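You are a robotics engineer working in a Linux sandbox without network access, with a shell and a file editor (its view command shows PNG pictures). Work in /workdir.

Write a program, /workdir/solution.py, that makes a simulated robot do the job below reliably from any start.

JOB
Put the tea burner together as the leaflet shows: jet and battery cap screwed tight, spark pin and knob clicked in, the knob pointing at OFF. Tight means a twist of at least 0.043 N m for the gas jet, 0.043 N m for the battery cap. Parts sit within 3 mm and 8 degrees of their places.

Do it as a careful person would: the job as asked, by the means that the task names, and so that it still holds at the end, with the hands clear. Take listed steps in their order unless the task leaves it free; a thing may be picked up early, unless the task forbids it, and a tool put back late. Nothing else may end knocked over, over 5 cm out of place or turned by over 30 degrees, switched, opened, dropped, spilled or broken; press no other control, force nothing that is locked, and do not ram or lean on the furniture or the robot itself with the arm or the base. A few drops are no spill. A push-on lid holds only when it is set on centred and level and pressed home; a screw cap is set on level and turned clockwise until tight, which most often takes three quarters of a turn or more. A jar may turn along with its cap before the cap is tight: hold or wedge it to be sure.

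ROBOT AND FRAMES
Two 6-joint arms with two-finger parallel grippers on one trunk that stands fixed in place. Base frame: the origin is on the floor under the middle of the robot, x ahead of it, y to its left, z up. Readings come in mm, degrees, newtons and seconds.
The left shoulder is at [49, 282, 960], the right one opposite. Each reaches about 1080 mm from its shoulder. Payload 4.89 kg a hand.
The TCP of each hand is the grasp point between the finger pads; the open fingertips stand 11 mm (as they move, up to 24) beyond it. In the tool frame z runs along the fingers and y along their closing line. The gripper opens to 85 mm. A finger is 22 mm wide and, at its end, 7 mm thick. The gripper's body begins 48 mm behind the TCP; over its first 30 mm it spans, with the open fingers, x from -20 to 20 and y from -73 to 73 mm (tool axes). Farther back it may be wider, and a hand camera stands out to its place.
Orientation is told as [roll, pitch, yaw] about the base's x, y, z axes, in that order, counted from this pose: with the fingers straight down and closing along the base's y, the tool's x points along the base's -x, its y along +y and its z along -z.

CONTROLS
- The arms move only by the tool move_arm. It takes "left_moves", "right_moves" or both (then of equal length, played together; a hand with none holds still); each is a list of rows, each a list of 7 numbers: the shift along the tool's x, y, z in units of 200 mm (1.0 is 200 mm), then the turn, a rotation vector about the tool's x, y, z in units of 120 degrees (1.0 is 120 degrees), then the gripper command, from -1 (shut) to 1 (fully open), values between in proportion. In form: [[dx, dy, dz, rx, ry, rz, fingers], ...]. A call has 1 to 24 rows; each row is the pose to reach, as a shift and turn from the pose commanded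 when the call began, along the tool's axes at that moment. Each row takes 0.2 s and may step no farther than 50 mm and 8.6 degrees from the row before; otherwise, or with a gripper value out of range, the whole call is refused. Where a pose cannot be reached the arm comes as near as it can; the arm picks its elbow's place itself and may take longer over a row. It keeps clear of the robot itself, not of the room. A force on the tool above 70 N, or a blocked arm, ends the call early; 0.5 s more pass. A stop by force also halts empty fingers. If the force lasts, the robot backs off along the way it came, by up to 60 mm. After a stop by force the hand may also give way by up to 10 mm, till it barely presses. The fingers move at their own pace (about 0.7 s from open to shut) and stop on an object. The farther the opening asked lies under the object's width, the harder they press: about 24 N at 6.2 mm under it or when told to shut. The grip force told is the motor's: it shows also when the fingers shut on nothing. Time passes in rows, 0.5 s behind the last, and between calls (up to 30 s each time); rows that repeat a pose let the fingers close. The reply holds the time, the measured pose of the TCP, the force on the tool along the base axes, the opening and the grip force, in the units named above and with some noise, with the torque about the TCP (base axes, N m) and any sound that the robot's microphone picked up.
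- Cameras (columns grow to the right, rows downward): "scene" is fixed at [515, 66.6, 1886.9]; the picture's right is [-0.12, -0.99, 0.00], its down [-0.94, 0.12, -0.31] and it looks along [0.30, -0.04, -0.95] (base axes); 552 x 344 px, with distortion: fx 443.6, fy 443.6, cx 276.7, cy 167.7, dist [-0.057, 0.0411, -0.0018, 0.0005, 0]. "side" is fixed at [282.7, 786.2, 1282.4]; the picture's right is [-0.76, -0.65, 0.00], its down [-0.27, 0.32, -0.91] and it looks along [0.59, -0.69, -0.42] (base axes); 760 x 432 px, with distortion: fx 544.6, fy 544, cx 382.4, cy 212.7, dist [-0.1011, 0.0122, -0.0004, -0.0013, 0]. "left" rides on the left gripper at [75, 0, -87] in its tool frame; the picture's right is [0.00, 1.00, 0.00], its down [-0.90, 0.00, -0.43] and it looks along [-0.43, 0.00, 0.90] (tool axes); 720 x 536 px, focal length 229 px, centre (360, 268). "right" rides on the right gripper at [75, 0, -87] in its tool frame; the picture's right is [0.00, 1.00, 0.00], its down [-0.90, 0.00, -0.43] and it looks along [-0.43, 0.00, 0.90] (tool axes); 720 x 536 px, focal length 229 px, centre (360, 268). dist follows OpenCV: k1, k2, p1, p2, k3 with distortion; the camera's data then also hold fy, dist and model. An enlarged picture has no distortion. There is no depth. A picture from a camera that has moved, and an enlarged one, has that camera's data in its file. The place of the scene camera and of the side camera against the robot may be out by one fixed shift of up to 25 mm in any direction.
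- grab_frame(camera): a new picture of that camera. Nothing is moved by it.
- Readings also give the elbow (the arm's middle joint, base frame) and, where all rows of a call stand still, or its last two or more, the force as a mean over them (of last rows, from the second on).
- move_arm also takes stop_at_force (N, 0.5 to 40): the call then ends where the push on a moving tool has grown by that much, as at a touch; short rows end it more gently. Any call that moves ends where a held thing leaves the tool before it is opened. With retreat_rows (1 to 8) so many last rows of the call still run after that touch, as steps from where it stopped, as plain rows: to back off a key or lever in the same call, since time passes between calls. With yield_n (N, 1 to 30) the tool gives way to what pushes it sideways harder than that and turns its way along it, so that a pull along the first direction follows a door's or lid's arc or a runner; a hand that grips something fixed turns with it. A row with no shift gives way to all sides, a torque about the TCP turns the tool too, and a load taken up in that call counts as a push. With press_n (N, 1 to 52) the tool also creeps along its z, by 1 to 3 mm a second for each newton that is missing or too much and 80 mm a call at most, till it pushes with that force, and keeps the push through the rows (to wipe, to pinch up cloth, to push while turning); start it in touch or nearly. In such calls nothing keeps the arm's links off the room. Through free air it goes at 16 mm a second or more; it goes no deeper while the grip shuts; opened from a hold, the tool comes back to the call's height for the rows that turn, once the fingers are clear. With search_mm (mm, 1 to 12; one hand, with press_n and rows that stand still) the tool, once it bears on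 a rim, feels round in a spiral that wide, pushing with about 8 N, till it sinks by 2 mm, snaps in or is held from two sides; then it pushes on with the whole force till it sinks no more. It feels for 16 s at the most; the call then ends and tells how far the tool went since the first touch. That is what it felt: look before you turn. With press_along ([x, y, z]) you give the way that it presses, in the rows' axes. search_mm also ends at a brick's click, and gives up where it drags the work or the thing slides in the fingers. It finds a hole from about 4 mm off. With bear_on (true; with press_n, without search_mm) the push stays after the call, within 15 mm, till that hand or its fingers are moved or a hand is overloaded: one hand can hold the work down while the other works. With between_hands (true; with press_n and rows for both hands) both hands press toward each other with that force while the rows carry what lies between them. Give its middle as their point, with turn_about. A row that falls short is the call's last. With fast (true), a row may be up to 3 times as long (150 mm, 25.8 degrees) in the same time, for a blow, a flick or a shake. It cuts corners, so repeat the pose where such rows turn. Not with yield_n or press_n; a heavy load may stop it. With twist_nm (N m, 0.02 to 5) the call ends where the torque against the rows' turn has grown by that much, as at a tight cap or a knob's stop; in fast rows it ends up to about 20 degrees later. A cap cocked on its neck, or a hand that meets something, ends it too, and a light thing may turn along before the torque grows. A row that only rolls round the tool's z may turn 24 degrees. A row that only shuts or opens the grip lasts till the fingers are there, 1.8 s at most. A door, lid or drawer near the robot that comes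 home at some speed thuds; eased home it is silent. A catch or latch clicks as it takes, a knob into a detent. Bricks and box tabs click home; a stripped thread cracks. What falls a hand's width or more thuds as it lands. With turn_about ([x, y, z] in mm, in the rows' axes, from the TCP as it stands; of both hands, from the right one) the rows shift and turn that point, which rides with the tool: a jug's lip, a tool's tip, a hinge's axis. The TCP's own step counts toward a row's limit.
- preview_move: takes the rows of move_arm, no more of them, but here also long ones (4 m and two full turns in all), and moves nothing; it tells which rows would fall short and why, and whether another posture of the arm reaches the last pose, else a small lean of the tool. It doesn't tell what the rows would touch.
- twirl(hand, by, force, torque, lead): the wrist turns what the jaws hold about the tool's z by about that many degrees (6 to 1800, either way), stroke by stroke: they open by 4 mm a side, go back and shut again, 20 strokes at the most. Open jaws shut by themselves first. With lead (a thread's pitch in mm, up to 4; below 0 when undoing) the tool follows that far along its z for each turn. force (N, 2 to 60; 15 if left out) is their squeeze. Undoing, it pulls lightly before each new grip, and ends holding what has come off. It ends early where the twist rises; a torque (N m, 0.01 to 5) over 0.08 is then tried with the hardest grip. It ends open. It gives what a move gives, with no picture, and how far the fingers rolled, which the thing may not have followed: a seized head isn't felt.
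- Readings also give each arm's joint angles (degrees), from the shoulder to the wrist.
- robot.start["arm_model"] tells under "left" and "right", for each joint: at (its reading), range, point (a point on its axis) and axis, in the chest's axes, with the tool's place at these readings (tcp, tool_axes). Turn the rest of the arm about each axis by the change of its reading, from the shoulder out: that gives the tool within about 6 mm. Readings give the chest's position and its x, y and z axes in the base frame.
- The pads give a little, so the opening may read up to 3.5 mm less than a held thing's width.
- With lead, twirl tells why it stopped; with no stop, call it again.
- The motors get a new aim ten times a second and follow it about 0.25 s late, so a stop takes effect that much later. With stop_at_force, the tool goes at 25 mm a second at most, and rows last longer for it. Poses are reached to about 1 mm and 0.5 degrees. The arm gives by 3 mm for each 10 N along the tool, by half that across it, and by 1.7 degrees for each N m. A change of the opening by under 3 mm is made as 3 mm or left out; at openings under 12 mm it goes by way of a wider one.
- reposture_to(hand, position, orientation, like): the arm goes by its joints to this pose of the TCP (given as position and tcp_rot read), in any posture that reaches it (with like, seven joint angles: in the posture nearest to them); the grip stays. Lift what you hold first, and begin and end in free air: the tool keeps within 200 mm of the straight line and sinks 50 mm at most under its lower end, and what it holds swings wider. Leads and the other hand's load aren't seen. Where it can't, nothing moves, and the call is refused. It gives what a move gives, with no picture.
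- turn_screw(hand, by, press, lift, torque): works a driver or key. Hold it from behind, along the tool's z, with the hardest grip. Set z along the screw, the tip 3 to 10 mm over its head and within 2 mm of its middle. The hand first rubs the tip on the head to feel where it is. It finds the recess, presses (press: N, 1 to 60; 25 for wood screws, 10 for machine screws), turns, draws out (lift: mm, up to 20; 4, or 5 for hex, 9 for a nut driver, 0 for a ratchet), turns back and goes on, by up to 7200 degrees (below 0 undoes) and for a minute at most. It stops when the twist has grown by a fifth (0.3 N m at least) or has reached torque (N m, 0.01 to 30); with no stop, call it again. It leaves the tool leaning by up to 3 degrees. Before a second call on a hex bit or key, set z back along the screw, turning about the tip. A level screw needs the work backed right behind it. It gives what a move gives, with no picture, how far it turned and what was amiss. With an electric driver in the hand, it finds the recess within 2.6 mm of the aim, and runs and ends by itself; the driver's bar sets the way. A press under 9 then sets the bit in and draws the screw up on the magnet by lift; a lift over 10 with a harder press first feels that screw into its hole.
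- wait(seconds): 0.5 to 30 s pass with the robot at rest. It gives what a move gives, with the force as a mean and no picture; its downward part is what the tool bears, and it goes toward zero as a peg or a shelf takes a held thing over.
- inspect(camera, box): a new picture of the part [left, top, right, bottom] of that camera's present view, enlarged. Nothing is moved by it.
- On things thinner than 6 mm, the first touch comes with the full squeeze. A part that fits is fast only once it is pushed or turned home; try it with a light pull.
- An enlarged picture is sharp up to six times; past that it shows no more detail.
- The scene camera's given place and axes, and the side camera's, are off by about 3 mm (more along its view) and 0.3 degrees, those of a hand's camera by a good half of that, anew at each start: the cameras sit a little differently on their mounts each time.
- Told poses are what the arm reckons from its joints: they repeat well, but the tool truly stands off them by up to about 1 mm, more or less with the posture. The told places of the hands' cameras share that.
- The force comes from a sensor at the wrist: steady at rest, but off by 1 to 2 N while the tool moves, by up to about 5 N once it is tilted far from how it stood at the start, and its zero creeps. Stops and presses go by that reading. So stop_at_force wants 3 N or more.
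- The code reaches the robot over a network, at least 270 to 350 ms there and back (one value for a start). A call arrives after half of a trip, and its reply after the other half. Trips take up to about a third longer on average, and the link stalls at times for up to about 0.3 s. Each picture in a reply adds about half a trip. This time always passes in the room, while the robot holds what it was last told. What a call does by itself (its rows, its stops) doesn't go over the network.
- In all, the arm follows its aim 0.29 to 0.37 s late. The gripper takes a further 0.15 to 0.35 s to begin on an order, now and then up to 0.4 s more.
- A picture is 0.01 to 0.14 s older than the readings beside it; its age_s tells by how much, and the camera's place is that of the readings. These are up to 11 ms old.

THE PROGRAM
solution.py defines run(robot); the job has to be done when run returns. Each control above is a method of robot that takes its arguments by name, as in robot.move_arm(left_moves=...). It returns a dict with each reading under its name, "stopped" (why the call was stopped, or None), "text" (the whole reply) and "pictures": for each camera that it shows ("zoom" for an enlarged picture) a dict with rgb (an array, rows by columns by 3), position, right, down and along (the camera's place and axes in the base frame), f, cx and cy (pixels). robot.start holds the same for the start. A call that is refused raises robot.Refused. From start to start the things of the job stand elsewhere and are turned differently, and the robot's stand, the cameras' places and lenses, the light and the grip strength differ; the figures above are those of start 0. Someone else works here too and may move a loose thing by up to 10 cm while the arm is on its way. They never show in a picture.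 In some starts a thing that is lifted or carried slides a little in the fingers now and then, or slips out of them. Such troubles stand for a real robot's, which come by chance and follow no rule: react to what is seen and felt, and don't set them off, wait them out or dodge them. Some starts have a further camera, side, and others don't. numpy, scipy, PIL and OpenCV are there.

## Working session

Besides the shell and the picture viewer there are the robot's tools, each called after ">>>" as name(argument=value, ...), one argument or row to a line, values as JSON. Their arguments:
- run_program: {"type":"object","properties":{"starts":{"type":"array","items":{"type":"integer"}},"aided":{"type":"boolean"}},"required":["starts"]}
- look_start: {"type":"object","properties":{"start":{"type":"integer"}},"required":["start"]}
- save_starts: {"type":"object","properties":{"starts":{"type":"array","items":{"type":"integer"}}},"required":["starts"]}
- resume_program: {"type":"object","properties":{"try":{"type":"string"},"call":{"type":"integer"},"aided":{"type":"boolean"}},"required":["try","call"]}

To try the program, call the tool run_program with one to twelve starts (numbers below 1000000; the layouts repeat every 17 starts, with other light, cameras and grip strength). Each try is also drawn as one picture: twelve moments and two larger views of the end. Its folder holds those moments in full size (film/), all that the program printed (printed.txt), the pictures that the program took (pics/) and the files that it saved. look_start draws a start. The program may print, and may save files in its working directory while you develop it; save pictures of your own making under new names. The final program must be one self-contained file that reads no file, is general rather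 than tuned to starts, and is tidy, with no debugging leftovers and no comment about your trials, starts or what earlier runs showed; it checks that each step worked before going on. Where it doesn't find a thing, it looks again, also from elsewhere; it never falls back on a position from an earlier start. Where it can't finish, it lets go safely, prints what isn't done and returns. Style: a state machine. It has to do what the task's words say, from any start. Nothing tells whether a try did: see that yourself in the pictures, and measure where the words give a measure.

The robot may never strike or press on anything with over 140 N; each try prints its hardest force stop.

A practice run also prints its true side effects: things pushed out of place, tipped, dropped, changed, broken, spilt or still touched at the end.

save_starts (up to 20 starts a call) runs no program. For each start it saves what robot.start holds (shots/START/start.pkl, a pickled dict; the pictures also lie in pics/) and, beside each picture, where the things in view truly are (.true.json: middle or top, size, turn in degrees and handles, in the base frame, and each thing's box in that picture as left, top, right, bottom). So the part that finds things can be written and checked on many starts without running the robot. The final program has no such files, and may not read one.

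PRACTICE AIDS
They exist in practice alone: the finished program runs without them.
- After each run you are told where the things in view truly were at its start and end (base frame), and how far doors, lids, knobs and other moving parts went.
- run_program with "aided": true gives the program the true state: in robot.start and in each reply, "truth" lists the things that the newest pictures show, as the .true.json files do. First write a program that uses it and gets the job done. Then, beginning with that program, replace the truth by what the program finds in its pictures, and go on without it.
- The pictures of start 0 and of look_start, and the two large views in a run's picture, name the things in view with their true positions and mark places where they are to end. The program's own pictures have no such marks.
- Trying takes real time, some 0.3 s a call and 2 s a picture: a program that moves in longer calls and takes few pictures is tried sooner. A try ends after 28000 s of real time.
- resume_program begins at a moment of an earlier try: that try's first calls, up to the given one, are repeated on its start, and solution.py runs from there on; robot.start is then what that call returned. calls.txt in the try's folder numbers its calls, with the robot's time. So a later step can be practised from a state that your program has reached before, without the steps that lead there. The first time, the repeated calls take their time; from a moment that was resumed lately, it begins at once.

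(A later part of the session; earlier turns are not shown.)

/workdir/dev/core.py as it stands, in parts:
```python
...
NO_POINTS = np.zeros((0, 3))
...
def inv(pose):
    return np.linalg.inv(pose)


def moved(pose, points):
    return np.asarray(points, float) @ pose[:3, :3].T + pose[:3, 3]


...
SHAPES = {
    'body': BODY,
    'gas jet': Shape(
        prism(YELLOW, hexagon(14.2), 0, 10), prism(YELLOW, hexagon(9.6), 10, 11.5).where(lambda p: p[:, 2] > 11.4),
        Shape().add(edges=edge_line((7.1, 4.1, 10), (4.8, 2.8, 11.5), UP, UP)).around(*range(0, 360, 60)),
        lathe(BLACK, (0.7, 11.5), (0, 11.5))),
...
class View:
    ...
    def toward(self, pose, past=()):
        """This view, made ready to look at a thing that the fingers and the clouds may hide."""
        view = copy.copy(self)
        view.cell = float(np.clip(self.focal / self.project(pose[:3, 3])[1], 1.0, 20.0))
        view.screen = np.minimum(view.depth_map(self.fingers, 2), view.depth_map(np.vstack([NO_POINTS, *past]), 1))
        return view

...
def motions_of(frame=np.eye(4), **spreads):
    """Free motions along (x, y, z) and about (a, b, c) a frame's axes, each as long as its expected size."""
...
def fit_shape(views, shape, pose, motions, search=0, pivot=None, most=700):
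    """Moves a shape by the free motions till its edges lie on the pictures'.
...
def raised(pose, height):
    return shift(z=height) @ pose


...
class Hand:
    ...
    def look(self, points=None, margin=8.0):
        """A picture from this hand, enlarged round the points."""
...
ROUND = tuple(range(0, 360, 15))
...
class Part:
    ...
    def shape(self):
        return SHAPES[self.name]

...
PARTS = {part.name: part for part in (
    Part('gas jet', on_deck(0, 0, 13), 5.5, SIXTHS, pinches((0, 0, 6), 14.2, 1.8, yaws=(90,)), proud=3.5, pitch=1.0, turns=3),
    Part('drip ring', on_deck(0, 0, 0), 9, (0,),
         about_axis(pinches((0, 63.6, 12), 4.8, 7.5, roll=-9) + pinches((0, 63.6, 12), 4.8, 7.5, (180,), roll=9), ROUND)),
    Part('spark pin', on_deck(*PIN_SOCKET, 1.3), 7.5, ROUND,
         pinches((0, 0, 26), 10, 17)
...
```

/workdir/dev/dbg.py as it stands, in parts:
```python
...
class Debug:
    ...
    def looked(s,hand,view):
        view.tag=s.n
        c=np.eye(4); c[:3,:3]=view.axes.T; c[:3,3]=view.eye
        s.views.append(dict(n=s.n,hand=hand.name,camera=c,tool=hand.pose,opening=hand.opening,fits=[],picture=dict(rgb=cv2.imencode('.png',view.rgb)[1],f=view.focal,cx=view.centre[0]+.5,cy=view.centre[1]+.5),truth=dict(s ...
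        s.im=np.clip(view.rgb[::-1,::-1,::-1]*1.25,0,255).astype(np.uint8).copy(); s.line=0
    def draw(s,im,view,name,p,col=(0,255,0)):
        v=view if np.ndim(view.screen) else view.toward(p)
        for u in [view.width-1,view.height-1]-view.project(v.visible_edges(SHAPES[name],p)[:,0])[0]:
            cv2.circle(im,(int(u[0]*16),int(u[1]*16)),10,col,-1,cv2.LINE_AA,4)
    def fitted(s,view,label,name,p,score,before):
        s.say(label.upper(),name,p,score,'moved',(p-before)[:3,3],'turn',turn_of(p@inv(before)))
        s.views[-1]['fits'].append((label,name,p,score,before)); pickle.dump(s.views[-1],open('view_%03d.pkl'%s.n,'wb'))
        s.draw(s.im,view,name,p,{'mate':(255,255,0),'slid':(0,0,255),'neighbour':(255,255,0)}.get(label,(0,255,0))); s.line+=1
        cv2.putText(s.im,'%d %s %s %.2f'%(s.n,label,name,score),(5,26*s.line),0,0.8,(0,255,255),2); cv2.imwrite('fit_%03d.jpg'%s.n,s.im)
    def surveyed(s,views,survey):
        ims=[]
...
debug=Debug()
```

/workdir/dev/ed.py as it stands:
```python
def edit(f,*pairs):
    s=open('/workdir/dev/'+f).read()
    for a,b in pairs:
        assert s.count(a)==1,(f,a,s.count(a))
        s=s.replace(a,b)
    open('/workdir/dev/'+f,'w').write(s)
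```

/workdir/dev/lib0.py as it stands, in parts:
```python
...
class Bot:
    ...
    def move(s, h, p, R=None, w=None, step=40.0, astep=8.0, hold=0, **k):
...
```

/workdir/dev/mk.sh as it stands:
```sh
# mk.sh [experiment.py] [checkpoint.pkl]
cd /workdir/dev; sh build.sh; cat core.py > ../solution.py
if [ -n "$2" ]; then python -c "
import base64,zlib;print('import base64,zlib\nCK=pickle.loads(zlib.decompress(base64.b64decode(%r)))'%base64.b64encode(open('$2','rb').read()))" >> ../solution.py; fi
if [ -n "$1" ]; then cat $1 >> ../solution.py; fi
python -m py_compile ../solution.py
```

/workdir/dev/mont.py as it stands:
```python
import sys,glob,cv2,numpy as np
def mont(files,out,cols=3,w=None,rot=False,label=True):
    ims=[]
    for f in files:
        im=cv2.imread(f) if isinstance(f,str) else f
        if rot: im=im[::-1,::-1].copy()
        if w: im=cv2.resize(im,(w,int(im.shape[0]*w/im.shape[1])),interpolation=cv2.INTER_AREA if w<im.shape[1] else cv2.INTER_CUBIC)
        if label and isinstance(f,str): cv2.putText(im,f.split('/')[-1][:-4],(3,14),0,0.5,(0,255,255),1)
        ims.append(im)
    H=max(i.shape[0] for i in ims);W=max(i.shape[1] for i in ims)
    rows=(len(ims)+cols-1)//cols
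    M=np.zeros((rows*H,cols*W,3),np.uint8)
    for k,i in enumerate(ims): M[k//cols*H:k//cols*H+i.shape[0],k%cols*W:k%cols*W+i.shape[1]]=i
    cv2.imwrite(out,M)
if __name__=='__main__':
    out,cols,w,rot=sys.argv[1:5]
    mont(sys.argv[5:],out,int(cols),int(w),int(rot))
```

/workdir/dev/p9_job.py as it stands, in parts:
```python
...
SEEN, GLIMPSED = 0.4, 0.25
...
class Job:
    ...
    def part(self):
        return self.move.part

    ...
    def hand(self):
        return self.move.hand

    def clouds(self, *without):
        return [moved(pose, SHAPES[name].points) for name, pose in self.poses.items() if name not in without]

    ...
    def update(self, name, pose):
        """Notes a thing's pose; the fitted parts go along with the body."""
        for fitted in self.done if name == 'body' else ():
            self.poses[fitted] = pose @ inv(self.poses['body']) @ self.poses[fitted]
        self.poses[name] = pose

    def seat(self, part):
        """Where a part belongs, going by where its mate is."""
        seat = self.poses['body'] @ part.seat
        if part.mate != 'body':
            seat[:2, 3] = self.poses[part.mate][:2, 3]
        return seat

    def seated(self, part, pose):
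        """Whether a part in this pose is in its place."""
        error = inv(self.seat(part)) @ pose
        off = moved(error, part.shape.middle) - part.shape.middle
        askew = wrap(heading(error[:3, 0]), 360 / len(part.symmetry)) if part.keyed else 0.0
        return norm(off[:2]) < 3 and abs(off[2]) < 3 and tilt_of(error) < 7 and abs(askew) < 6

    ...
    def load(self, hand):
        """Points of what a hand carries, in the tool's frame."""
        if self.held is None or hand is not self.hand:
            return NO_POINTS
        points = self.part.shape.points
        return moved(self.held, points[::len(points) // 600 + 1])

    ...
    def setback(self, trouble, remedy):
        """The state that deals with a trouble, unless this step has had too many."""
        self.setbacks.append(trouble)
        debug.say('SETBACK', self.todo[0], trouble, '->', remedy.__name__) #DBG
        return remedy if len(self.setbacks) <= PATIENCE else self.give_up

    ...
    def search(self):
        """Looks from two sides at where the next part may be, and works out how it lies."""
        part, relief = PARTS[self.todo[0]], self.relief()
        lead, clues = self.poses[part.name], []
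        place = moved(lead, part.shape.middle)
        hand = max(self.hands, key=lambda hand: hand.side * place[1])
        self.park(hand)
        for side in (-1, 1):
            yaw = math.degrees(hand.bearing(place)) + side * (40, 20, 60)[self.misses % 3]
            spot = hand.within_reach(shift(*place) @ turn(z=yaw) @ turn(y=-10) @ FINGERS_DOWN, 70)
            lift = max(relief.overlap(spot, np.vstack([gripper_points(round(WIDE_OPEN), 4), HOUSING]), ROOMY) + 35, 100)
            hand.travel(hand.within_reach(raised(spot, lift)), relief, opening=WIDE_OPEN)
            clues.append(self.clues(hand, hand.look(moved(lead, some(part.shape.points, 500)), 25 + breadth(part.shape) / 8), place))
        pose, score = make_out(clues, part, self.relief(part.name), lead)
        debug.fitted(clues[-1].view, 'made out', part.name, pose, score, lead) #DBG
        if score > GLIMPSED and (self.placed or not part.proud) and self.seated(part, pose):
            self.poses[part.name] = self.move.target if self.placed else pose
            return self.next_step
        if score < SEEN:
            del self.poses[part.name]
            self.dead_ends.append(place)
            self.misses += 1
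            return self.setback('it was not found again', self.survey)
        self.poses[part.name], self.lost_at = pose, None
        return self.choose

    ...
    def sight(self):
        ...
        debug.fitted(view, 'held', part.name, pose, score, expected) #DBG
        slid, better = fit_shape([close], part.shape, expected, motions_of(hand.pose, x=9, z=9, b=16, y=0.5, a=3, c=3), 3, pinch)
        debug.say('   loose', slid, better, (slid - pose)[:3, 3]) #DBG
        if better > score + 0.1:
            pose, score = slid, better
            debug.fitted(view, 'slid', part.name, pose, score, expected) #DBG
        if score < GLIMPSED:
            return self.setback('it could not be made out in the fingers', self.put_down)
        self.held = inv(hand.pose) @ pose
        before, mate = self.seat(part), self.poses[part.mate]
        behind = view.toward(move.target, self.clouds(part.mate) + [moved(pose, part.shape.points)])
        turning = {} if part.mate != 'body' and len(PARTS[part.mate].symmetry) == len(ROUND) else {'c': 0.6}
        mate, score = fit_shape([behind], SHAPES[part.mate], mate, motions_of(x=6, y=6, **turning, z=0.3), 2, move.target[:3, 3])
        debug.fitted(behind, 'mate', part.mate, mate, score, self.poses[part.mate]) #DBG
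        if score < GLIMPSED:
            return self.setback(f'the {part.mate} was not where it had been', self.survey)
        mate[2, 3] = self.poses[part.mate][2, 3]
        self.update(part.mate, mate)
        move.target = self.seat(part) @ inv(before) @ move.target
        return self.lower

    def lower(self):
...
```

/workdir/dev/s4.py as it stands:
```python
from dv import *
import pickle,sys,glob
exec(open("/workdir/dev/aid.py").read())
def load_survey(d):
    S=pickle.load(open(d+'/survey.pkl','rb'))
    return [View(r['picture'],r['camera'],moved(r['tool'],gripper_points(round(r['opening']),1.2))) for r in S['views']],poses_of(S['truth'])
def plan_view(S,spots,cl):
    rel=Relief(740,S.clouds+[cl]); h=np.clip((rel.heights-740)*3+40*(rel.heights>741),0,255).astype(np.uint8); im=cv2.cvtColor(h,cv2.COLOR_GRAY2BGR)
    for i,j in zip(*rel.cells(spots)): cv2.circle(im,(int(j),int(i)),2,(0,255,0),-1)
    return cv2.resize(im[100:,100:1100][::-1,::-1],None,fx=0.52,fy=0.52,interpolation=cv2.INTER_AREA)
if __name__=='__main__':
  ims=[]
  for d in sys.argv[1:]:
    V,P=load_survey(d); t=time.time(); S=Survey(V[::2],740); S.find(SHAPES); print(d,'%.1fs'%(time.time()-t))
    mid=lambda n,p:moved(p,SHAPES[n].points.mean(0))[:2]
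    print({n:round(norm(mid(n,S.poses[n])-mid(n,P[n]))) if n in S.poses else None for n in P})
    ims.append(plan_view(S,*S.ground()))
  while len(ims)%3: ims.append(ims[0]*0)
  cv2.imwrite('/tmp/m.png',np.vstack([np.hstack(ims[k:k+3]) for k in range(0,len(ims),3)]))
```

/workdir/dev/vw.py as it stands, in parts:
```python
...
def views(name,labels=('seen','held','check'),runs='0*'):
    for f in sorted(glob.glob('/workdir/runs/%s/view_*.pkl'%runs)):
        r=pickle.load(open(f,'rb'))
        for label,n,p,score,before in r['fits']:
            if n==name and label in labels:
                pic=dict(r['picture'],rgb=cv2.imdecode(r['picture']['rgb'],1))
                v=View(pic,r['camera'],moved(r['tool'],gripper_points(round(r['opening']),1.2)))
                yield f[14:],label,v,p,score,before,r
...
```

```bash
cd /workdir/dev && python lg.py 021_start22 160 240; echo ....;  python lg.py 021_start22 305 345; echo; python lg.py 021_start20 60 110 -q
```

```text
162 CHECK trivet [907.8 -99.8 866.6 y -179.9 t 0.4] 0.72 moved [-0.7 -0.3 -0.1] turn [0.0 0.4 -0.1]
164 PLAN knob collar 0.00 right final w 48 64 pick [722.3 -482.0 762.4 y 165.0 t 180.0] spare 263 roll -1 place [775.3 -160.8 832.4 y -164.8 t 180.0] spare 157 roll -5
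166 SEEN knob collar [720.3 -483.7 739.2 y 0.0 t 0.0] 0.74 moved [-2.0 -1.7 0.0] turn [0.0 0.0 0.0]
170 HELD knob collar [776.5 -160.3 829.3 y 15.0 t 0.9] 0.83 moved [0.4 0.2 -0.1] turn [0.1 0.8 0.0]
170 MATE body [902.7 -100.0 739.2 y 0.3 t 0.0] 0.79 moved [-5.4 0.2 0.0] turn [0.0 0.0 0.0]
172 LOWERED True height 8.43 off [-0.2 0.5]
173 > r 3 {press_n: 8 search_mm: 4 } [773.3 -161.4 833.2] [0.3 -0.6 15.2] F [-0.3 0.5 2.3] T [-0.09 -0.08 0.03] w 47.70 27.60 went: [4.4 -1.2 -8.4] | stopped in row 3 : it sank and bears again or is held from two sides; the commanded pose is now the measured one
173 SEARCHED height -0.07 off [4.2 -0.3]
176 CHECK knob collar [774.4 -160.8 808.2 y 15.3 t 0.2] 0.91 moved [4.5 -0.1 -1.0] turn [0.2 0.0 -0.0]
176 SETBACK knob collar it was not seen in its place -> search
180 MADE OUT knob collar [773.7 -160.9 810.2 y 15.3 t 0.0] 0.79 moved [3.7 -0.3 1.0] turn [-0.0 0.0 -0.0]
181 PLAN knob collar 0.00 right final w 48 64 pick [773.7 -160.9 833.4 y -164.7 t 180.0] spare 159 roll -5 place [770.0 -160.6 832.4 y -164.7 t 180.0] spare 163 roll -5
183 SEEN knob collar [773.5 -161.2 810.2 y 15.3 t 0.0] 0.73 moved [-0.2 -0.2 0.0] turn [0.0 -0.0 -0.0]
187 HELD knob collar [770.7 -160.6 829.4 y 15.2 t 1.1] 0.83 moved [0.4 0.2 -0.5] turn [0.2 1.2 -0.0]
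187 MATE body [902.4 -100.8 739.1 y 0.0 t 0.0] 0.88 moved [-0.3 -0.8 -0.1] turn [0.0 0.0 -0.3]
189 LOWERED True height 8.70 off [0.8 0.2]
190 > r 3 {press_n: 8 search_mm: 4 } [773.0 -160.1 835.6] [-1.3 -1.1 14.1] F [0.0 -0.6 1.5] T [0.01 -0.07 0.02] w 47.70 28.30 went: [3.8 0.5 -5.9] | stopped in row 3 : it sank and bears again or is held from two sides; the commanded pose is now the measured one
190 SEARCHED height 2.31 off [4.4 0.5]
190 SETBACK knob collar it did not go down to its seat -> carry
192 HELD knob collar [770.5 -160.9 830.8 y 15.0 t 5.6] 0.82 moved [1.1 0.3 0.3] turn [1.4 -5.6 0.0]
192 MATE body [902.0 -100.9 739.1 y 0.0 t 0.0] 0.88 moved [-0.4 -0.1 -0.1] turn [0.0 0.0 0.0]
194 LOWERED True height 8.42 off [0.3 0.8]
195 > r 3 {press_n: 8 search_mm: 4 } [774.9 -160.6 832.6] [-0.2 4.8 15.3] F [-0.2 -0.1 1.3] T [0.01 -0.05 0.03] w 47.20 27.00 went: [4.9 -0.6 -8.7] | stopped in row 3 : it sank and bears again or is held from two sides; the commanded pose is now the measured one
195 SEARCHED height -0.48 off [5.2 0.2]
198 CHECK knob collar [774.4 -160.3 808.5 y 15.0 t 0.2] 0.91 moved [5.4 0.7 -0.7] turn [0.2 -0.1 -0.0]
198 SETBACK knob collar it was not seen in its place -> search
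202 MADE OUT knob collar [773.9 -160.6 809.8 y 15.0 t 0.0] 0.81 moved [4.9 0.3 0.7] turn [-0.0 0.0 -0.0]
203 PLAN knob collar 0.00 right final w 48 64 pick [773.9 -160.6 833.0 y -165.0 t 180.0] spare 159 roll -5 place [769.0 -161.0 832.4 y -165.0 t 180.0] spare 163 roll -5
205 SEEN knob collar [773.6 -160.8 809.8 y 15.0 t 0.0] 0.79 moved [-0.3 -0.1 0.0] turn [0.0 -0.0 -0.0]
209 HELD knob collar [769.5 -160.6 829.3 y 15.3 t 1.0] 0.84 moved [0.6 0.3 -0.4] turn [0.4 0.9 -0.0]
209 MATE body [902.2 -100.9 739.1 y -0.0 t 0.0] 0.83 moved [0.2 0.0 -0.1] turn [0.0 0.0 -0.0]
211 LOWERED True height 8.49 off [-0.0 0.2]
212 > r 3 {press_n: 8 search_mm: 4 } [773.4 -160.8 832.5] [-1.0 -1.2 15.1] F [-0.2 0.5 2.5] T [-0.1 0.04 0.03] w 46.70 27.20 went: [4.6 0.1 -8.7] | stopped in row 3 : it sank and bears again or is held from two sides; the commanded pose is now the measured one
212 SEARCHED height -0.41 off [4.6 -0.2]
215 CHECK knob collar [774.4 -160.6 808.3 y 15.0 t 0.2] 0.88 moved [5.2 0.3 -0.9] turn [0.2 0.1 0.0]
215 SETBACK knob collar it was not seen in its place -> search
219 MADE OUT knob collar [773.6 -160.5 810.2 y -134.9 t 0.0] 0.77 moved [4.4 0.3 1.0] turn [-0.0 -0.0 -149.8]
220 PLAN knob collar 0.00 right final w 48 64 pick [773.6 -160.5 833.4 y -164.9 t 180.0] spare 159 roll -5 place [769.2 -160.9 832.4 y -165.0 t 180.0] spare 163 roll -5
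222 SEEN knob collar [773.6 -160.6 810.2 y -134.9 t 0.0] 0.75 moved [-0.0 -0.1 0.0] turn [-0.0 0.0 -0.0]
226 HELD knob collar [768.9 -161.0 829.2 y 15.2 t 1.1] 0.84 moved [0.3 0.2 -0.5] turn [0.2 1.3 -0.0]
226 MATE body [901.9 -100.7 739.1 y -0.0 t 0.0] 0.82 moved [-0.3 0.3 -0.1] turn [0.0 0.0 -0.0]
228 LOWERED True height 8.86 off [0.0 0.3]
229 > r 3 {press_n: 8 search_mm: 4 } [772.8 -160.5 835.9] [-0.8 -2.2 13.7] F [-0.6 0.5 0.7] T [-0.07 -0.1 0.02] w 46.40 26.80 went: [4.3 -0.2 -5.4] | stopped in row 3 : it sank and bears again or is held from two sides; the commanded pose is now the measured one
229 SEARCHED height 2.87 off [4.9 0.1]
229 SETBACK knob collar it did not go down to its seat -> aim
230 PLAN knob collar 0.00 right final w 48 64 pick [773.1 -160.6 834.0 y -164.8 t 178.7] spare 164 roll -5 place [768.4 -160.4 833.0 y 180.0 t 178.7] spare 168 roll 10
232 HELD knob collar [769.4 -160.8 830.0 y 0.2 t 4.2] 0.83 moved [1.1 -0.0 0.2] turn [-0.4 -4.0 -0.0]
232 MATE body [901.2 -100.5 739.3 y 0.2 t 0.0] 0.83 moved [-0.7 0.1 0.1] turn [0.0 0.0 0.2]
234 LOWERED True height 8.41 off [0.8 0.1]
235 > r 3 {press_n: 8 search_mm: 4 } [775.6 -160.6 832.5] [0.3 3.8 -0.3] F [-0.3 0.3 2.7] T [-0.05 -0.04 0.04] w 46.40 27.30 went: [6.4 0.4 -8.7] | stopped in row 3 : it sank and bears again or is held from two sides; the commanded pose is now the measured one
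235 SEARCHED height -0.38 off [6.8 0.5]
238 CHECK knob collar [775.4 -160.2 808.6 y 0.2 t 0.6] 0.90 moved [7.0 0.7 -0.6] turn [0.6 0.1 0.0]
238 SETBACK knob collar it was not seen in its place -> search
....
306 CHECK knob collar [774.5 -161.0 808.6 y 0.1 t 0.5] 0.88 moved [6.0 -0.2 -0.6] turn [0.5 -0.1 0.0]
306 SETBACK knob collar it was not seen in its place -> search
310 MADE OUT knob collar [773.8 -161.0 810.2 y 46.2 t 0.0] 0.78 moved [5.3 -0.2 1.1] turn [-0.0 0.0 46.1]
311 PLAN knob collar 0.00 right final w 48 64 pick [773.8 -161.0 833.4 y -178.8 t 180.0] spare 159 roll 8 place [768.5 -160.8 832.4 y -179.9 t 180.0] spare 164 roll 9
313 SEEN knob collar [773.6 -161.2 810.2 y 46.2 t 0.0] 0.74 moved [-0.2 -0.2 0.0] turn [-0.0 -0.0 0.0]
317 HELD knob collar [768.0 -161.6 829.6 y 0.2 t 1.2] 0.85 moved [0.2 0.1 -0.5] turn [0.2 1.1 -0.0]
317 MATE body [901.3 -100.8 739.3 y 0.0 t 0.0] 0.81 moved [-0.1 -0.3 0.1] turn [0.0 0.0 -0.1]
319 LOWERED True height 8.63 off [0.6 -0.6]
320 > r 3 {press_n: 8 search_mm: 4 } [769.9 -158.9 839.5] [-0.8 -1.8 -0.2] F [-0.4 -0.2 2.1] T [-0.04 -0.03 0.03] w 46.70 26.20 went: [2.1 2.4 -2.0] | stopped in row 3 : it sank and bears again or is held from two sides; the commanded pose is now the measured one
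320 SEARCHED height 6.54 off [2.5 1.7]
320 SETBACK knob collar it did not go down to its seat -> put_down
321 PLAN knob collar 0.60 right VIA w 48 64 pick [772.9 -161.2 834.0 y -178.8 t 178.9] spare 164 roll 8 place [779.3 -320.0 763.0 y -180.0 t 178.9] spare 206 roll -2
324 LOWERED True height 3.13 off [0.5 -0.9]
326 SETBACK knob collar it had to be gripped anew -> choose
327 PLAN knob collar 0.00 right final w 48 64 pick [780.0 -320.0 762.4 y 180.0 t 180.0] spare 200 roll -2 place [768.3 -160.9 832.4 y -150.0 t 180.0] spare 164 roll -20
329 SEEN knob collar [780.2 -320.4 739.2 y 0.0 t 0.0] 0.75 moved [0.2 -0.4 0.0] turn [0.0 0.0 0.0]
333 HELD knob collar [769.1 -161.0 830.1 y 29.9 t 0.5] 0.82 moved [0.1 0.1 -0.1] turn [0.3 0.5 0.0]
333 MATE body [906.9 -100.8 739.3 y -0.0 t 0.0] 0.77 moved [5.6 0.0 0.1] turn [0.0 0.0 -0.1]
335 LOWERED True height -0.01 off [0.4 -0.3]
338 CHECK knob collar [774.3 -160.5 807.8 y 30.0 t 0.1] 0.92 moved [0.5 0.2 -1.4] turn [-0.1 -0.1 0.0]
340 PLAN gas knob 12.30 left VIA w 11.50 27.50 pick [941.0 88.7 778.6 y 175.3 t 168.0] spare 31 roll -7 place [900.0 264.3 778.6 y 90.0 t 168.0] spare 78 roll 91
342 SEEN gas knob [945.0 87.0 739.2 y 167.6 t 0.0] 0.90 moved [-0.4 -1.3 0.0] turn [0.0 0.0 -7.6]

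61 PLAN drip ring 1.60 right final w 4.80 20.80 pick [924.7 -307.4 772.1 y 143.8 t 169.2] spare 97 roll 33 place [895.0 -5.8 842.1 y 163.9 t 169.2] spare 30 roll 33
67 SLID drip ring [916.2 55.9 823.6 y -4.0 t 3.8] 0.77 moved [1.7 -1.9 -6.3] turn [-3.6 1.1 -3.8]
72 CHECK drip ring [914.6 58.1 808.3 y -0.5 t 0.3] 0.80 moved [0.5 -0.2 -1.0] turn [-0.1 0.2 -0.3]
74 PLAN block -6.60 left VIA w 50 66 pick [739.7 253.1 774.2 y -164.2 t 174.0] spare 203 roll -17 place [759.7 244.8 774.2 y -164.2 t 174.0] spare 182 roll -18
74 SETBACK spark pin no grip on it is free -> approach
83 SETBACK spark pin it had to be gripped anew -> choose
84 PLAN spark pin 24.30 left VIA w 10 18 pick [717.4 289.2 765.0 y 175.5 t 180.0] spare 258 roll 4 place [732.5 527.0 765.0 y -120.0 t 180.0] spare 247 roll -39
86 SETBACK spark pin it lay otherwise than it had seemed -> choose
89 PLAN block -6.00 left VIA w 50 66 pick [781.8 251.3 774.9 y -164.0 t 168.0] spare 137 roll -17 place [792.3 243.1 774.9 y -164.0 t 168.0] spare 125 roll -17
89 SETBACK spark pin no grip on it is free -> approach
98 SETBACK spark pin it had to be gripped anew -> choose
99 PLAN spark pin 16.10 left final w 10 18 pick [722.9 290.6 766.7 y 173.8 t 144.0] spare 377 roll 6 place [950.2 80.7 840.0 y -90.1 t 126.0] spare 24 roll -90
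108 PRESSED height -1.26 snap
```

```bash
cd /workdir/dev && python mont.py /tmp/m.jpg 2 700 0 ../runs/021_start22/fit_170.jpg ../runs/021_start22/fit_333.jpg; grep -h "MATE body" ../runs/021_start22/log.txt | cut -c1-130; cat vw.py
```

```text
 15  40.2 MATE body [909.9 -100.7 739.1 | yaw -0.2 tilt 0.0] 0.82 moved [0.5, -0.9, -0.1] turn [0.0, 0.0, -0.2]
 61 150.9 MATE body [907.7 -101.1 739.4 | yaw 0.3 tilt 0.0] 0.70 moved [-2.3, -0.4, 0.2] turn [0.0, 0.0, 0.5]
 94 216.7 MATE body [908.3 -99.9 739.2 | yaw 0.2 tilt 0.0] 0.79 moved [0.6, 1.2, -0.0] turn [0.0, 0.0, -0.1]
108 247.0 MATE body [907.7 -100.6 739.3 | yaw 0.2 tilt 0.0] 0.84 moved [-0.6, -0.8, 0.1] turn [0.0, 0.0, 0.0]
145 310.7 MATE body [908.1 -100.2 739.3 | yaw 0.2 tilt 0.0] 0.74 moved [0.3, 0.4, 0.1] turn [0.0, 0.0, 0.0]
170 353.9 MATE body [902.7 -100.0 739.2 | yaw 0.3 tilt 0.0] 0.79 moved [-5.4, 0.2, 0.0] turn [0.0, 0.0, 0.0]
187 391.9 MATE body [902.4 -100.8 739.1 | yaw 0.0 tilt 0.0] 0.88 moved [-0.3, -0.8, -0.1] turn [0.0, 0.0, -0.3]
192 407.6 MATE body [902.0 -100.9 739.1 | yaw 0.0 tilt 0.0] 0.88 moved [-0.4, -0.1, -0.1] turn [0.0, 0.0, 0.0]
209 449.7 MATE body [902.2 -100.9 739.1 | yaw -0.0 tilt 0.0] 0.83 moved [0.2, 0.0, -0.1] turn [0.0, 0.0, -0.0]
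226 490.4 MATE body [901.9 -100.7 739.1 | yaw -0.0 tilt 0.0] 0.82 moved [-0.3, 0.3, -0.1] turn [0.0, 0.0, -0.0]
232 507.7 MATE body [901.2 -100.5 739.3 | yaw 0.2 tilt 0.0] 0.83 moved [-0.7, 0.1, 0.1] turn [0.0, 0.0, 0.2]
249 549.8 MATE body [901.6 -100.4 739.2 | yaw 0.1 tilt 0.0] 0.80 moved [0.4, 0.1, 0.0] turn [0.0, 0.0, -0.0]
266 589.6 MATE body [901.6 -100.6 739.2 | yaw 0.1 tilt 0.0] 0.81 moved [0.0, -0.2, 0.1] turn [0.0, 0.0, -0.1]
283 631.0 MATE body [901.6 -100.5 739.2 | yaw 0.1 tilt 0.0] 0.81 moved [0.0, 0.1, 0.1] turn [0.0, 0.0, 0.0]
300 670.8 MATE body [901.4 -100.5 739.2 | yaw 0.1 tilt 0.0] 0.82 moved [-0.2, -0.0, 0.1] turn [0.0, 0.0, -0.0]
317 710.6 MATE body [901.3 -100.8 739.3 | yaw 0.0 tilt 0.0] 0.81 moved [-0.1, -0.3, 0.1] turn [0.0, 0.0, -0.1]
333 742.5 MATE body [906.9 -100.8 739.3 | yaw -0.0 tilt 0.0] 0.77 moved [5.6, 0.0, 0.1] turn [0.0, 0.0, -0.1]
357 789.4 MATE body [905.9 -99.5 739.1 | yaw 0.2 tilt 0.0] 0.88 moved [-1.0, 1.3, -0.0] turn [0.0, 0.0, 0.3]
372 819.2 MATE body [907.1 -99.9 739.5 | yaw 0.1 tilt 0.0] 0.72 moved [1.3, -0.4, 0.3] turn [0.0, 0.0, -0.1]
385 847.9 MATE body [906.6 -101.1 739.8 | yaw -0.6 tilt 0.0] 0.91 moved [-0.5, -1.2, 0.6] turn [0.0, 0.0, -0.7]
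from s4 import *
def views(name,labels=('seen','held','check'),runs='0*'):
    for f in sorted(glob.glob('/workdir/runs/%s/view_*.pkl'%runs)):
        r=pickle.load(open(f,'rb'))
        for label,n,p,score,before in r['fits']:
            if n==name and label in labels:
                pic=dict(r['picture'],rgb=cv2.imdecode(r['picture']['rgb'],1))
                v=View(pic,r['camera'],moved(r['tool'],gripper_points(round(r['opening']),1.2)))
                yield f[14:],label,v,p,score,before,r
def over(view,items,out=600,gain=1.6,pad=1.15,past=()):
    P=np.vstack([moved(p,s.points[::9]) for s,p in items]); uv=view.project(P)[0]; uv=uv[view.inside(uv)]
    lo,hi=uv.min(0),uv.max(0); c=(lo+hi)/2; r=(hi-lo).max()/2*pad+4; k=out/2/r
    M=np.array([[-k,0,out/2+k*c[0]],[0,-k,out/2+k*c[1]]])
    im=cv2.warpAffine(np.clip(255*(view.rgb[...,::-1]/255)**(1/gain),0,255).astype(np.uint8),M,(out,out),flags=cv2.INTER_CUBIC)
    for (s,p),col in zip(items,[(0,255,0),(0,0,255),(255,255,0)]*9):
        e=view.toward(p,past).visible_edges(s,p)[:,0]
        for u in view.project(e)[0]@M[:,:2].T+M[:,2]:
            cv2.circle(im,(int(u[0]*16),int(u[1]*16)),14,col,-1,cv2.LINE_AA,4)
    return im
```

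View /tmp/m.jpg

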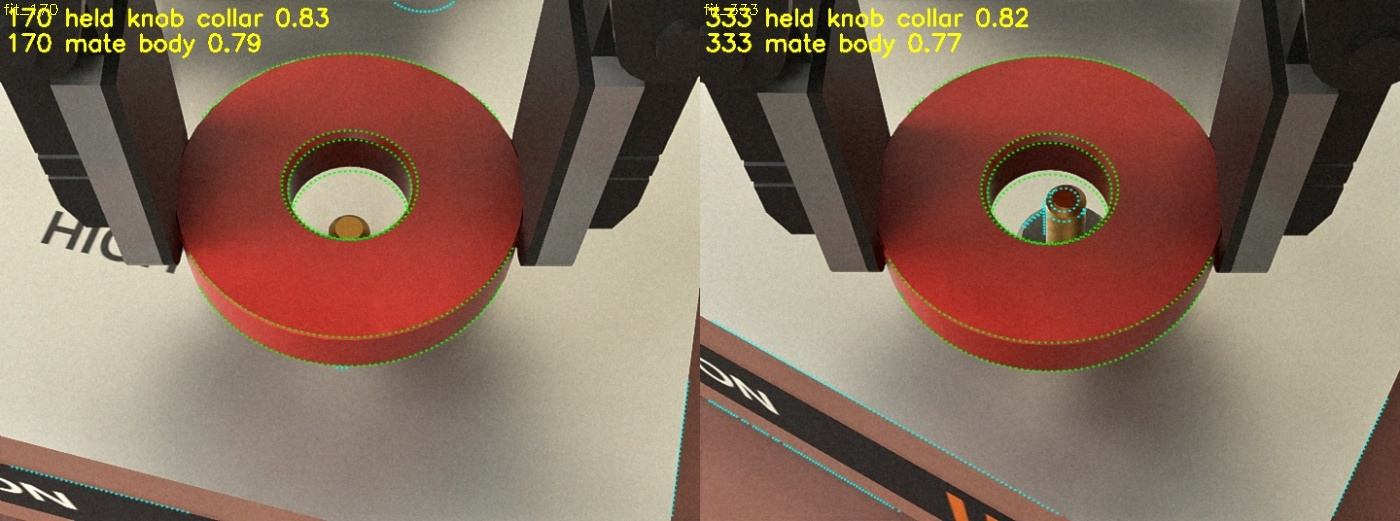

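```bash
cd /workdir/dev && cat > /tmp/e.py <<'EOF'
import sys; sys.path.insert(0,'/workdir/dev')
from ed import edit
edit('p9_job.py',
("""        self.held = inv(hand.pose) @ pose
        before, mate = self.seat(part), self.poses[part.mate]
        behind = view.toward(move.target, self.clouds(part.mate) + [moved(pose, part.shape.points)])
        turning = {} if part.mate != 'body' and len(PARTS[part.mate].symmetry) == len(ROUND) else {'c': 0.6}
        mate, score = fit_shape([behind], SHAPES[part.mate], mate, motions_of(x=6, y=6, **turning, z=0.3), 2, move.target[:3, 3])
        debug.fitted(behind, 'mate', part.mate, mate, score, self.poses[part.mate]) #DBG
        if score < GLIMPSED:
            return self.setback(f'the {part.mate} was not where it had been', self.survey)
        mate[2, 3] = self.poses[part.mate][2, 3]
        self.update(part.mate, mate)
        move.target = self.seat(part) @ inv(before) @ move.target
        return self.lower
""","""        self.held = inv(hand.pose) @ pose
        before, in_front = self.seat(part), moved(pose, part.shape.points)
        if not self.track('body', hand.look(), 8, in_front):
            return self.setback('the body was not where it had been', self.survey)
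        if not self.track(part.mate, view, 2, in_front) and part.mate != 'body':
            return self.setback(f'the {part.mate} was not where it had been', self.survey)
        move.target = self.seat(part) @ inv(before) @ move.target
        return self.lower
"""),
("""    def seat(self, part):""","""    def track(self, name, view, reach, in_front=NO_POINTS):
        \"\"\"Corrects the place of the body or a fitted part by a picture. Returns whether it was seen.\"\"\"
        before, focus = self.poses[name], self.seat(PARTS[self.todo[0]])
        view = view.toward(focus, self.clouds(name) + [in_front])
        turning = {} if name in PARTS and PARTS[name].symmetry == ROUND else {'c': reach / 5}
        pose, score = fit_shape([view], SHAPES[name], before, motions_of(x=reach, y=reach, **turning, z=0.3), 2, focus[:3, 3])
        debug.fitted(view, 'mate' if reach < 5 else 'wide', name, pose, score, before) #DBG
        if score > GLIMPSED:
            self.update(name, raised(pose, (before - pose)[2, 3]))
        return score > GLIMPSED

    def seat(self, part):"""),
("""        if score > GLIMPSED and (self.placed or not part.proud) and self.seated(part, pose):
            self.poses[part.name] = self.move.target if self.placed else pose
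            return self.next_step
""","""        if self.placed:
            self.track('body', hand.look(), 8)
        if score > GLIMPSED and (self.placed or not part.proud) and self.seated(part, pose):
            self.poses[part.name] = self.seat(part)
            return self.next_step
"""))
edit('dbg.py',
("""        s.im=np.clip(view.rgb[::-1,::-1,::-1]*1.25,0,255).astype(np.uint8).copy(); s.line=0
""","""        view.rec=dict(r=s.views[-1],im=np.clip(view.rgb[::-1,::-1,::-1]*1.25,0,255).astype(np.uint8).copy(),line=0)
"""),
("""        s.views[-1]['fits'].append((label,name,p,score,before)); pickle.dump(s.views[-1],open('view_%03d.pkl'%s.n,'wb'))
        s.draw(s.im,view,name,p,{'mate':(255,255,0),'slid':(0,0,255),'neighbour':(255,255,0)}.get(label,(0,255,0))); s.line+=1
        cv2.putText(s.im,'%d %s %s %.2f'%(s.n,label,name,score),(5,26*s.line),0,0.8,(0,255,255),2); cv2.imwrite('fit_%03d.jpg'%s.n,s.im)
""","""        c=view.rec; r=c['r']; r['fits'].append((label,name,p,score,before)); pickle.dump(r,open('view_%03d.pkl'%r['n'],'wb'))
        s.draw(c['im'],view,name,p,{'mate':(255,255,0),'wide':(255,255,0),'slid':(0,0,255),'neighbour':(255,255,0)}.get(label,(0,255,0))); c['line']+=1
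        cv2.putText(c['im'],'%d %s %s %.2f'%(r['n'],label,name,score),(5,26*c['line']),0,0.8,(0,255,255),2); cv2.imwrite('fit_%03d.jpg'%r['n'],c['im'])
"""))
EOF
python /tmp/e.py && sh mk.sh && cat aid.py && python - <<'EOF'
import pickle
r=pickle.load(open('/workdir/runs/021_start22/view_170.pkl','rb')); print(r['truth']['tea burner body'])
EOF
```

```text
NAMES={'tea burner body':'body','tea pan trivet':'trivet','parts block':'block'}
def poses_of(T):
    P={}
    for n,t in T.items():
        n=NAMES.get(n,n); c=t['centre']
        if n not in SHAPES: continue
        p=shift(c[0],c[1],t['foot_top_z'][0])@turn(z=t['yaw']+(90 if n in('body','drip ring','gas knob','block') else 0))
        if n=='body': p=p@shift(21.7)
        if n=='spark pin' and t['tilt']>45: p=shift(c[0],c[1],740)@turn(z=t['yaw'])@PIN_LYING
        P[n]=p
    return P
def steps(job,name,*which):
    job.part=BY_NAME[name]
    for w in which: getattr(job,w)()
{'name': 'tea burner body', 'centre': [885.0, -100.0, 785.0], 'size': [230.0, 295.0, 90.0], 'yaw': -90.0, 'tilt': 0, 'foot_top_z': [740.0, 830.0]}
```

>>> run_program(
  starts=[42,43,44,28],
  aided=true,
)

```text
start 42: the program ran to its end; ended at 508 s after 221 calls; force stops 0; side effects: none; picture: runs/022_start42/film.png
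truly, at the start (base frame, mm): tea burner body middle [855.0, -52.0, 785.0], turned -86.0 degrees; drip ring middle [775.0, -433.0, 748.0], turned 172.0 degrees; burner cup middle [972.0, -324.0, 756.0], turned 150.0 degrees; flame ring middle [921.0, -420.0, 748.0], turned 39.0 degrees; burner cap middle [810.0, -249.0, 746.0], turned -72.0 degrees; pan support middle [1074.0, 327.0, 772.0], turned 179.0 degrees; tea pan trivet middle [807.0, 308.0, 750.0], turned 111.0 degrees; knob collar middle [715.0, -306.0, 744.0], turned -154.0 degrees; battery middle [663.0, -22.0, 765.0], turned 58.0 degrees; gas jet middle [655.0, -306.0, 746.0], turned 168.0 degrees; spark pin middle [788.0, 123.0, 745.0], turned 142.0 degrees; gas knob middle [1008.0, 140.0, 753.0], turned -58.0 degrees; battery cap middle [866.0, 151.0, 752.0], turned -100.0 degrees; parts block middle [720.0, 140.0, 751.0], turned -94.0 degrees
truly, at the end (base frame, mm): tea burner body middle [855.0, -52.0, 785.0], turned -86.0 degrees; drip ring middle [876.0, -51.0, 818.0], turned -86.0 degrees; burner cup middle [877.0, -51.0, 830.0], turned 169.0 degrees; flame ring middle [877.0, -51.0, 848.0], turned 73.0 degrees; burner cap middle [877.0, -51.0, 856.0], turned -53.0 degrees; pan support middle [877.0, -51.0, 842.0], turned -176.0 degrees; tea pan trivet middle [878.0, -51.0, 877.0], turned 94.0 degrees; knob collar middle [748.0, -119.0, 814.0], turned -147.0 degrees; battery middle [740.0, 5.0, 807.0], turned 61.0 degrees; gas jet middle [877.0, -51.0, 829.0], turned -41.0 degrees; spark pin middle [913.0, -48.0, 831.0], turned -103.0 degrees; gas knob middle [749.0, -119.0, 832.0], turned -87.0 degrees; battery cap middle [740.0, 6.0, 826.0], turned 54.0 degrees
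The tea burner is put together.
VERDICT ok setbacks ['58 spark pin: it was not where it had been']

start 43: the program ran to its end; ended at 243 s after 65 calls; force stops 0; side effects: none; picture: runs/022_start43/film.png
truly, at the start (base frame, mm): tea burner body middle [862.0, -16.0, 785.0], turned -96.0 degrees; drip ring middle [975.0, -369.0, 748.0], turned -179.0 degrees; burner cup middle [975.0, -208.0, 756.0], turned 102.0 degrees; flame ring middle [644.0, -270.0, 748.0], turned 116.0 degrees; burner cap middle [805.0, -270.0, 746.0], turned 33.0 degrees; pan support middle [924.0, 433.0, 772.0], turned 141.0 degrees; tea pan trivet middle [706.0, 344.0, 750.0], turned 67.0 degrees; knob collar middle [817.0, -491.0, 744.0], turned -38.0 degrees; battery middle [648.0, 117.0, 765.0], turned -122.0 degrees; gas jet middle [716.0, -261.0, 746.0], turned 21.0 degrees; spark pin middle [747.0, 176.0, 745.0], turned -108.0 degrees; gas knob middle [874.0, 173.0, 753.0], turned 174.0 degrees; battery cap middle [848.0, 246.0, 752.0], turned -142.0 degrees; parts block middle [685.0, 193.0, 751.0], turned -83.0 degrees
truly, at the end (base frame, mm): tea burner body middle [862.0, -16.0, 785.0], turned -96.0 degrees; drip ring middle [975.0, -369.0, 748.0], turned -179.0 degrees; burner cup middle [975.0, -208.0, 756.0], turned 102.0 degrees; flame ring middle [680.0, -338.0, 748.0], turned 116.0 degrees; burner cap middle [805.0, -270.0, 746.0], turned 33.0 degrees; pan support middle [924.0, 433.0, 772.0], turned 141.0 degrees; tea pan trivet middle [706.0, 344.0, 750.0], turned 67.0 degrees; knob collar middle [817.0, -491.0, 744.0], turned -38.0 degrees; battery middle [648.0, 117.0, 765.0], turned -122.0 degrees; gas jet middle [716.0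, -261.0, 746.0], turned 21.0 degrees; spark pin middle [747.0, 176.0, 745.0], turned -108.0 degrees; gas knob middle [874.0, 173.0, 753.0], turned 174.0 degrees; battery cap middle [848.0, 246.0, 752.0], turned -142.0 degrees
Stopped at the gas jet: no grip on it is free. Not done: gas jet, drip ring, spark pin, burner cup, flame ring, burner cap, pan support, trivet, knob collar, gas knob, battery, battery cap.
VERDICT ['gas jet [-141.3 -258.9  -83. ] yaw 0 tilt 0', 'drip ring [ 127.6 -339.3  -70. ] yaw -83 tilt 0', 'spark pin [-192.1  178.9  -71.3] yaw 0 tilt 90', 'burner cup [ 110.8 -179.1  -73. ] yaw 0 tilt 0', 'flame ring [-169.  -339.3 -100. ] yaw 0 tilt 0', 'burner cap [ -51.8 -258.6 -110. ] yaw 0 tilt 0', 'pan support [ -7.  453.  -70.5] yaw -33 tilt 0', 'trivet [-214.5  341.7 -127.5] yaw -17 tilt 0', 'knob collar [ 116.2 -417.1  -70. ] yaw 0 tilt 0', 'gas knob [103.5 249.2 -78.5] yaw -90 tilt 0', 'battery [-115.4   44.9  -42. ] yaw 0 tilt 0', 'battery cap [ 70.  194.1 -74. ] yaw 0 tilt 0'] setbacks ['9 gas jet: no grip on it is free', '19 gas jet: no grip on it is free', '29 gas jet: no grip on it is free', '38 gas jet: no grip on it is free', '42 gas jet: no grip on it is free', '46 gas jet: no grip on it is free', '50 gas jet: no grip on it is free', '54 gas jet: no grip on it is free', '58 gas jet: no grip on it is free', '62 gas jet: no grip on it is free']

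start 44: the program ran to its end; ended at 487 s after 225 calls; force stops 0; side effects: none; picture: runs/022_start44/film.png
truly, at the start (base frame, mm): tea burner body middle [841.0, -125.0, 785.0], turned -93.0 degrees; drip ring middle [896.0, -484.0, 748.0], turned -5.0 degrees; burner cup middle [956.0, -309.0, 756.0], turned 138.0 degrees; flame ring middle [677.0, -314.0, 748.0], turned 142.0 degrees; burner cap middle [770.0, -377.0, 746.0], turned 159.0 degrees; pan support middle [885.0, 232.0, 772.0], turned -155.0 degrees; tea pan trivet middle [655.0, 231.0, 750.0], turned -67.0 degrees; knob collar middle [756.0, -512.0, 744.0], turned -156.0 degrees; battery middle [642.0, 13.0, 765.0], turned -60.0 degrees; gas jet middle [647.0, -213.0, 746.0], turned 151.0 degrees; spark pin middle [694.0, 134.0, 745.0], turned 23.0 degrees; gas knob middle [950.0, 66.0, 753.0], turned -33.0 degrees; battery cap middle [886.0, 75.0, 752.0], turned 148.0 degrees; parts block middle [702.0, 91.0, 751.0], turned -96.0 degrees
truly, at the end (base frame, mm): tea burner body middle [841.0, -125.0, 785.0], turned -93.0 degrees; drip ring middle [863.0, -126.0, 818.0], turned -93.0 degrees; burner cup middle [864.0, -127.0, 830.0], turned 105.0 degrees; flame ring middle [863.0, -127.0, 848.0], turned 154.0 degrees; burner cap middle [864.0, -128.0, 856.0], turned 170.0 degrees; pan support middle [864.0, -126.0, 842.0], turned 176.0 degrees; tea pan trivet middle [864.0, -126.0, 877.0], turned 176.0 degrees; knob collar middle [726.0, -179.0, 814.0], turned -129.0 degrees; battery middle [734.0, -54.0, 807.0], turned -78.0 degrees; gas jet middle [863.0, -127.0, 829.0], turned -48.0 degrees; spark pin middle [899.0, -129.0, 830.0], turned -129.0 degrees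; gas knob middle [727.0, -179.0, 832.0], turned -94.0 degrees; battery cap middle [734.0, -54.0, 826.0], turned -65.0 degrees
The tea burner is put together.
VERDICT ok setbacks []

start 28: the program ran to its end; ended at 627 s after 121 calls; force stops 0; side effects: none; picture: runs/022_start28/film.png
truly, at the start (base frame, mm): tea burner body middle [845.0, -99.0, 785.0], turned -87.0 degrees; drip ring middle [901.0, -468.0, 748.0], turned 85.0 degrees; burner cup middle [746.0, -293.0, 756.0], turned -15.0 degrees; flame ring middle [725.0, -478.0, 748.0], turned -28.0 degrees; burner cap middle [885.0, -307.0, 746.0], turned -88.0 degrees; pan support middle [863.0, 255.0, 772.0], turned 3.0 degrees; tea pan trivet middle [682.0, 225.0, 750.0], turned -123.0 degrees; knob collar middle [709.0, -571.0, 744.0], turned -168.0 degrees; battery middle [712.0, 110.0, 765.0], turned -10.0 degrees; gas jet middle [754.0, -379.0, 746.0], turned 147.0 degrees; spark pin middle [737.0, 111.0, 745.0], turned 75.0 degrees; gas knob middle [1049.0, 66.0, 753.0], turned -161.0 degrees; battery cap middle [822.0, 108.0, 752.0], turned -134.0 degrees; parts block middle [705.0, 78.0, 751.0], turned -93.0 degrees
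truly, at the end (base frame, mm): tea burner body middle [845.0, -99.0, 785.0], turned -87.0 degrees; drip ring middle [901.0, -468.0, 748.0], turned 85.0 degrees; burner cup middle [746.0, -293.0, 756.0], turned -15.0 degrees; flame ring middle [725.0, -478.0, 748.0], turned -28.0 degrees; burner cap middle [885.0, -307.0, 746.0], turned -88.0 degrees; pan support middle [863.0, 255.0, 772.0], turned 3.0 degrees; tea pan trivet middle [682.0, 225.0, 750.0], turned -123.0 degrees; knob collar middle [709.0, -571.0, 744.0], turned -168.0 degrees; battery middle [712.0, 110.0, 765.0], turned -10.0 degrees; gas jet middle [754.0, -379.0, 746.0], turned 147.0 degrees; spark pin middle [737.0, 111.0, 745.0], turned 75.0 degrees; gas knob middle [1049.0, 66.0, 753.0], turned -161.0 degrees; battery cap middle [822.0, 108.0, 752.0], turned -134.0 degrees
Stopped at the gas jet: it was not found again. Not done: gas jet, drip ring, spark pin, burner cup, flame ring, burner cap, pan support, trivet, knob collar, gas knob, battery, battery cap.
VERDICT ['gas jet [-127.2 -274.9  -83. ] yaw 0 tilt 0', 'drip ring [  14.9 -371.4  -70. ] yaw 172 tilt 0', 'spark pin [-154.6  215.4  -72.3] yaw 0 tilt 90', 'burner cup [-130.7 -188.6  -73. ] yaw 0 tilt 0', 'flame ring [-161.4 -372.2 -100. ] yaw 0 tilt 0', 'burner cap [   7.4 -209.8 -110. ] yaw 0 tilt 0', 'pan support [ 14.8 352.6 -70.5] yaw 0 tilt 0', 'trivet [-167.5  332.1 -127.5] yaw -36 tilt 0', 'knob collar [ -49.2 -404.2  -70. ] yaw 0 tilt 0', 'gas knob [323.7 214.1 -78.5] yaw -74 tilt 0', 'battery [-10.6 150.7 -42. ] yaw 0 tilt 0', 'battery cap [ 99.2 142.9 -74. ] yaw 0 tilt 0'] setbacks ['16 gas jet: it was not where it had been', '24 gas jet: it was not where it had been', '33 gas jet: it was not found again', '43 gas jet: no grip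 on it is free', '45 gas jet: it was not where it had been', '55 gas jet: the fingers did not close on it', '67 gas jet: no grip on it is free', '69 gas jet: it was not where it had been', '77 gas jet: it was not where it had been', '86 gas jet: it was not found again', '98 gas jet: it was not where it had been', '110 gas jet: it was not where it had been', '119 gas jet: it was not found again']
```

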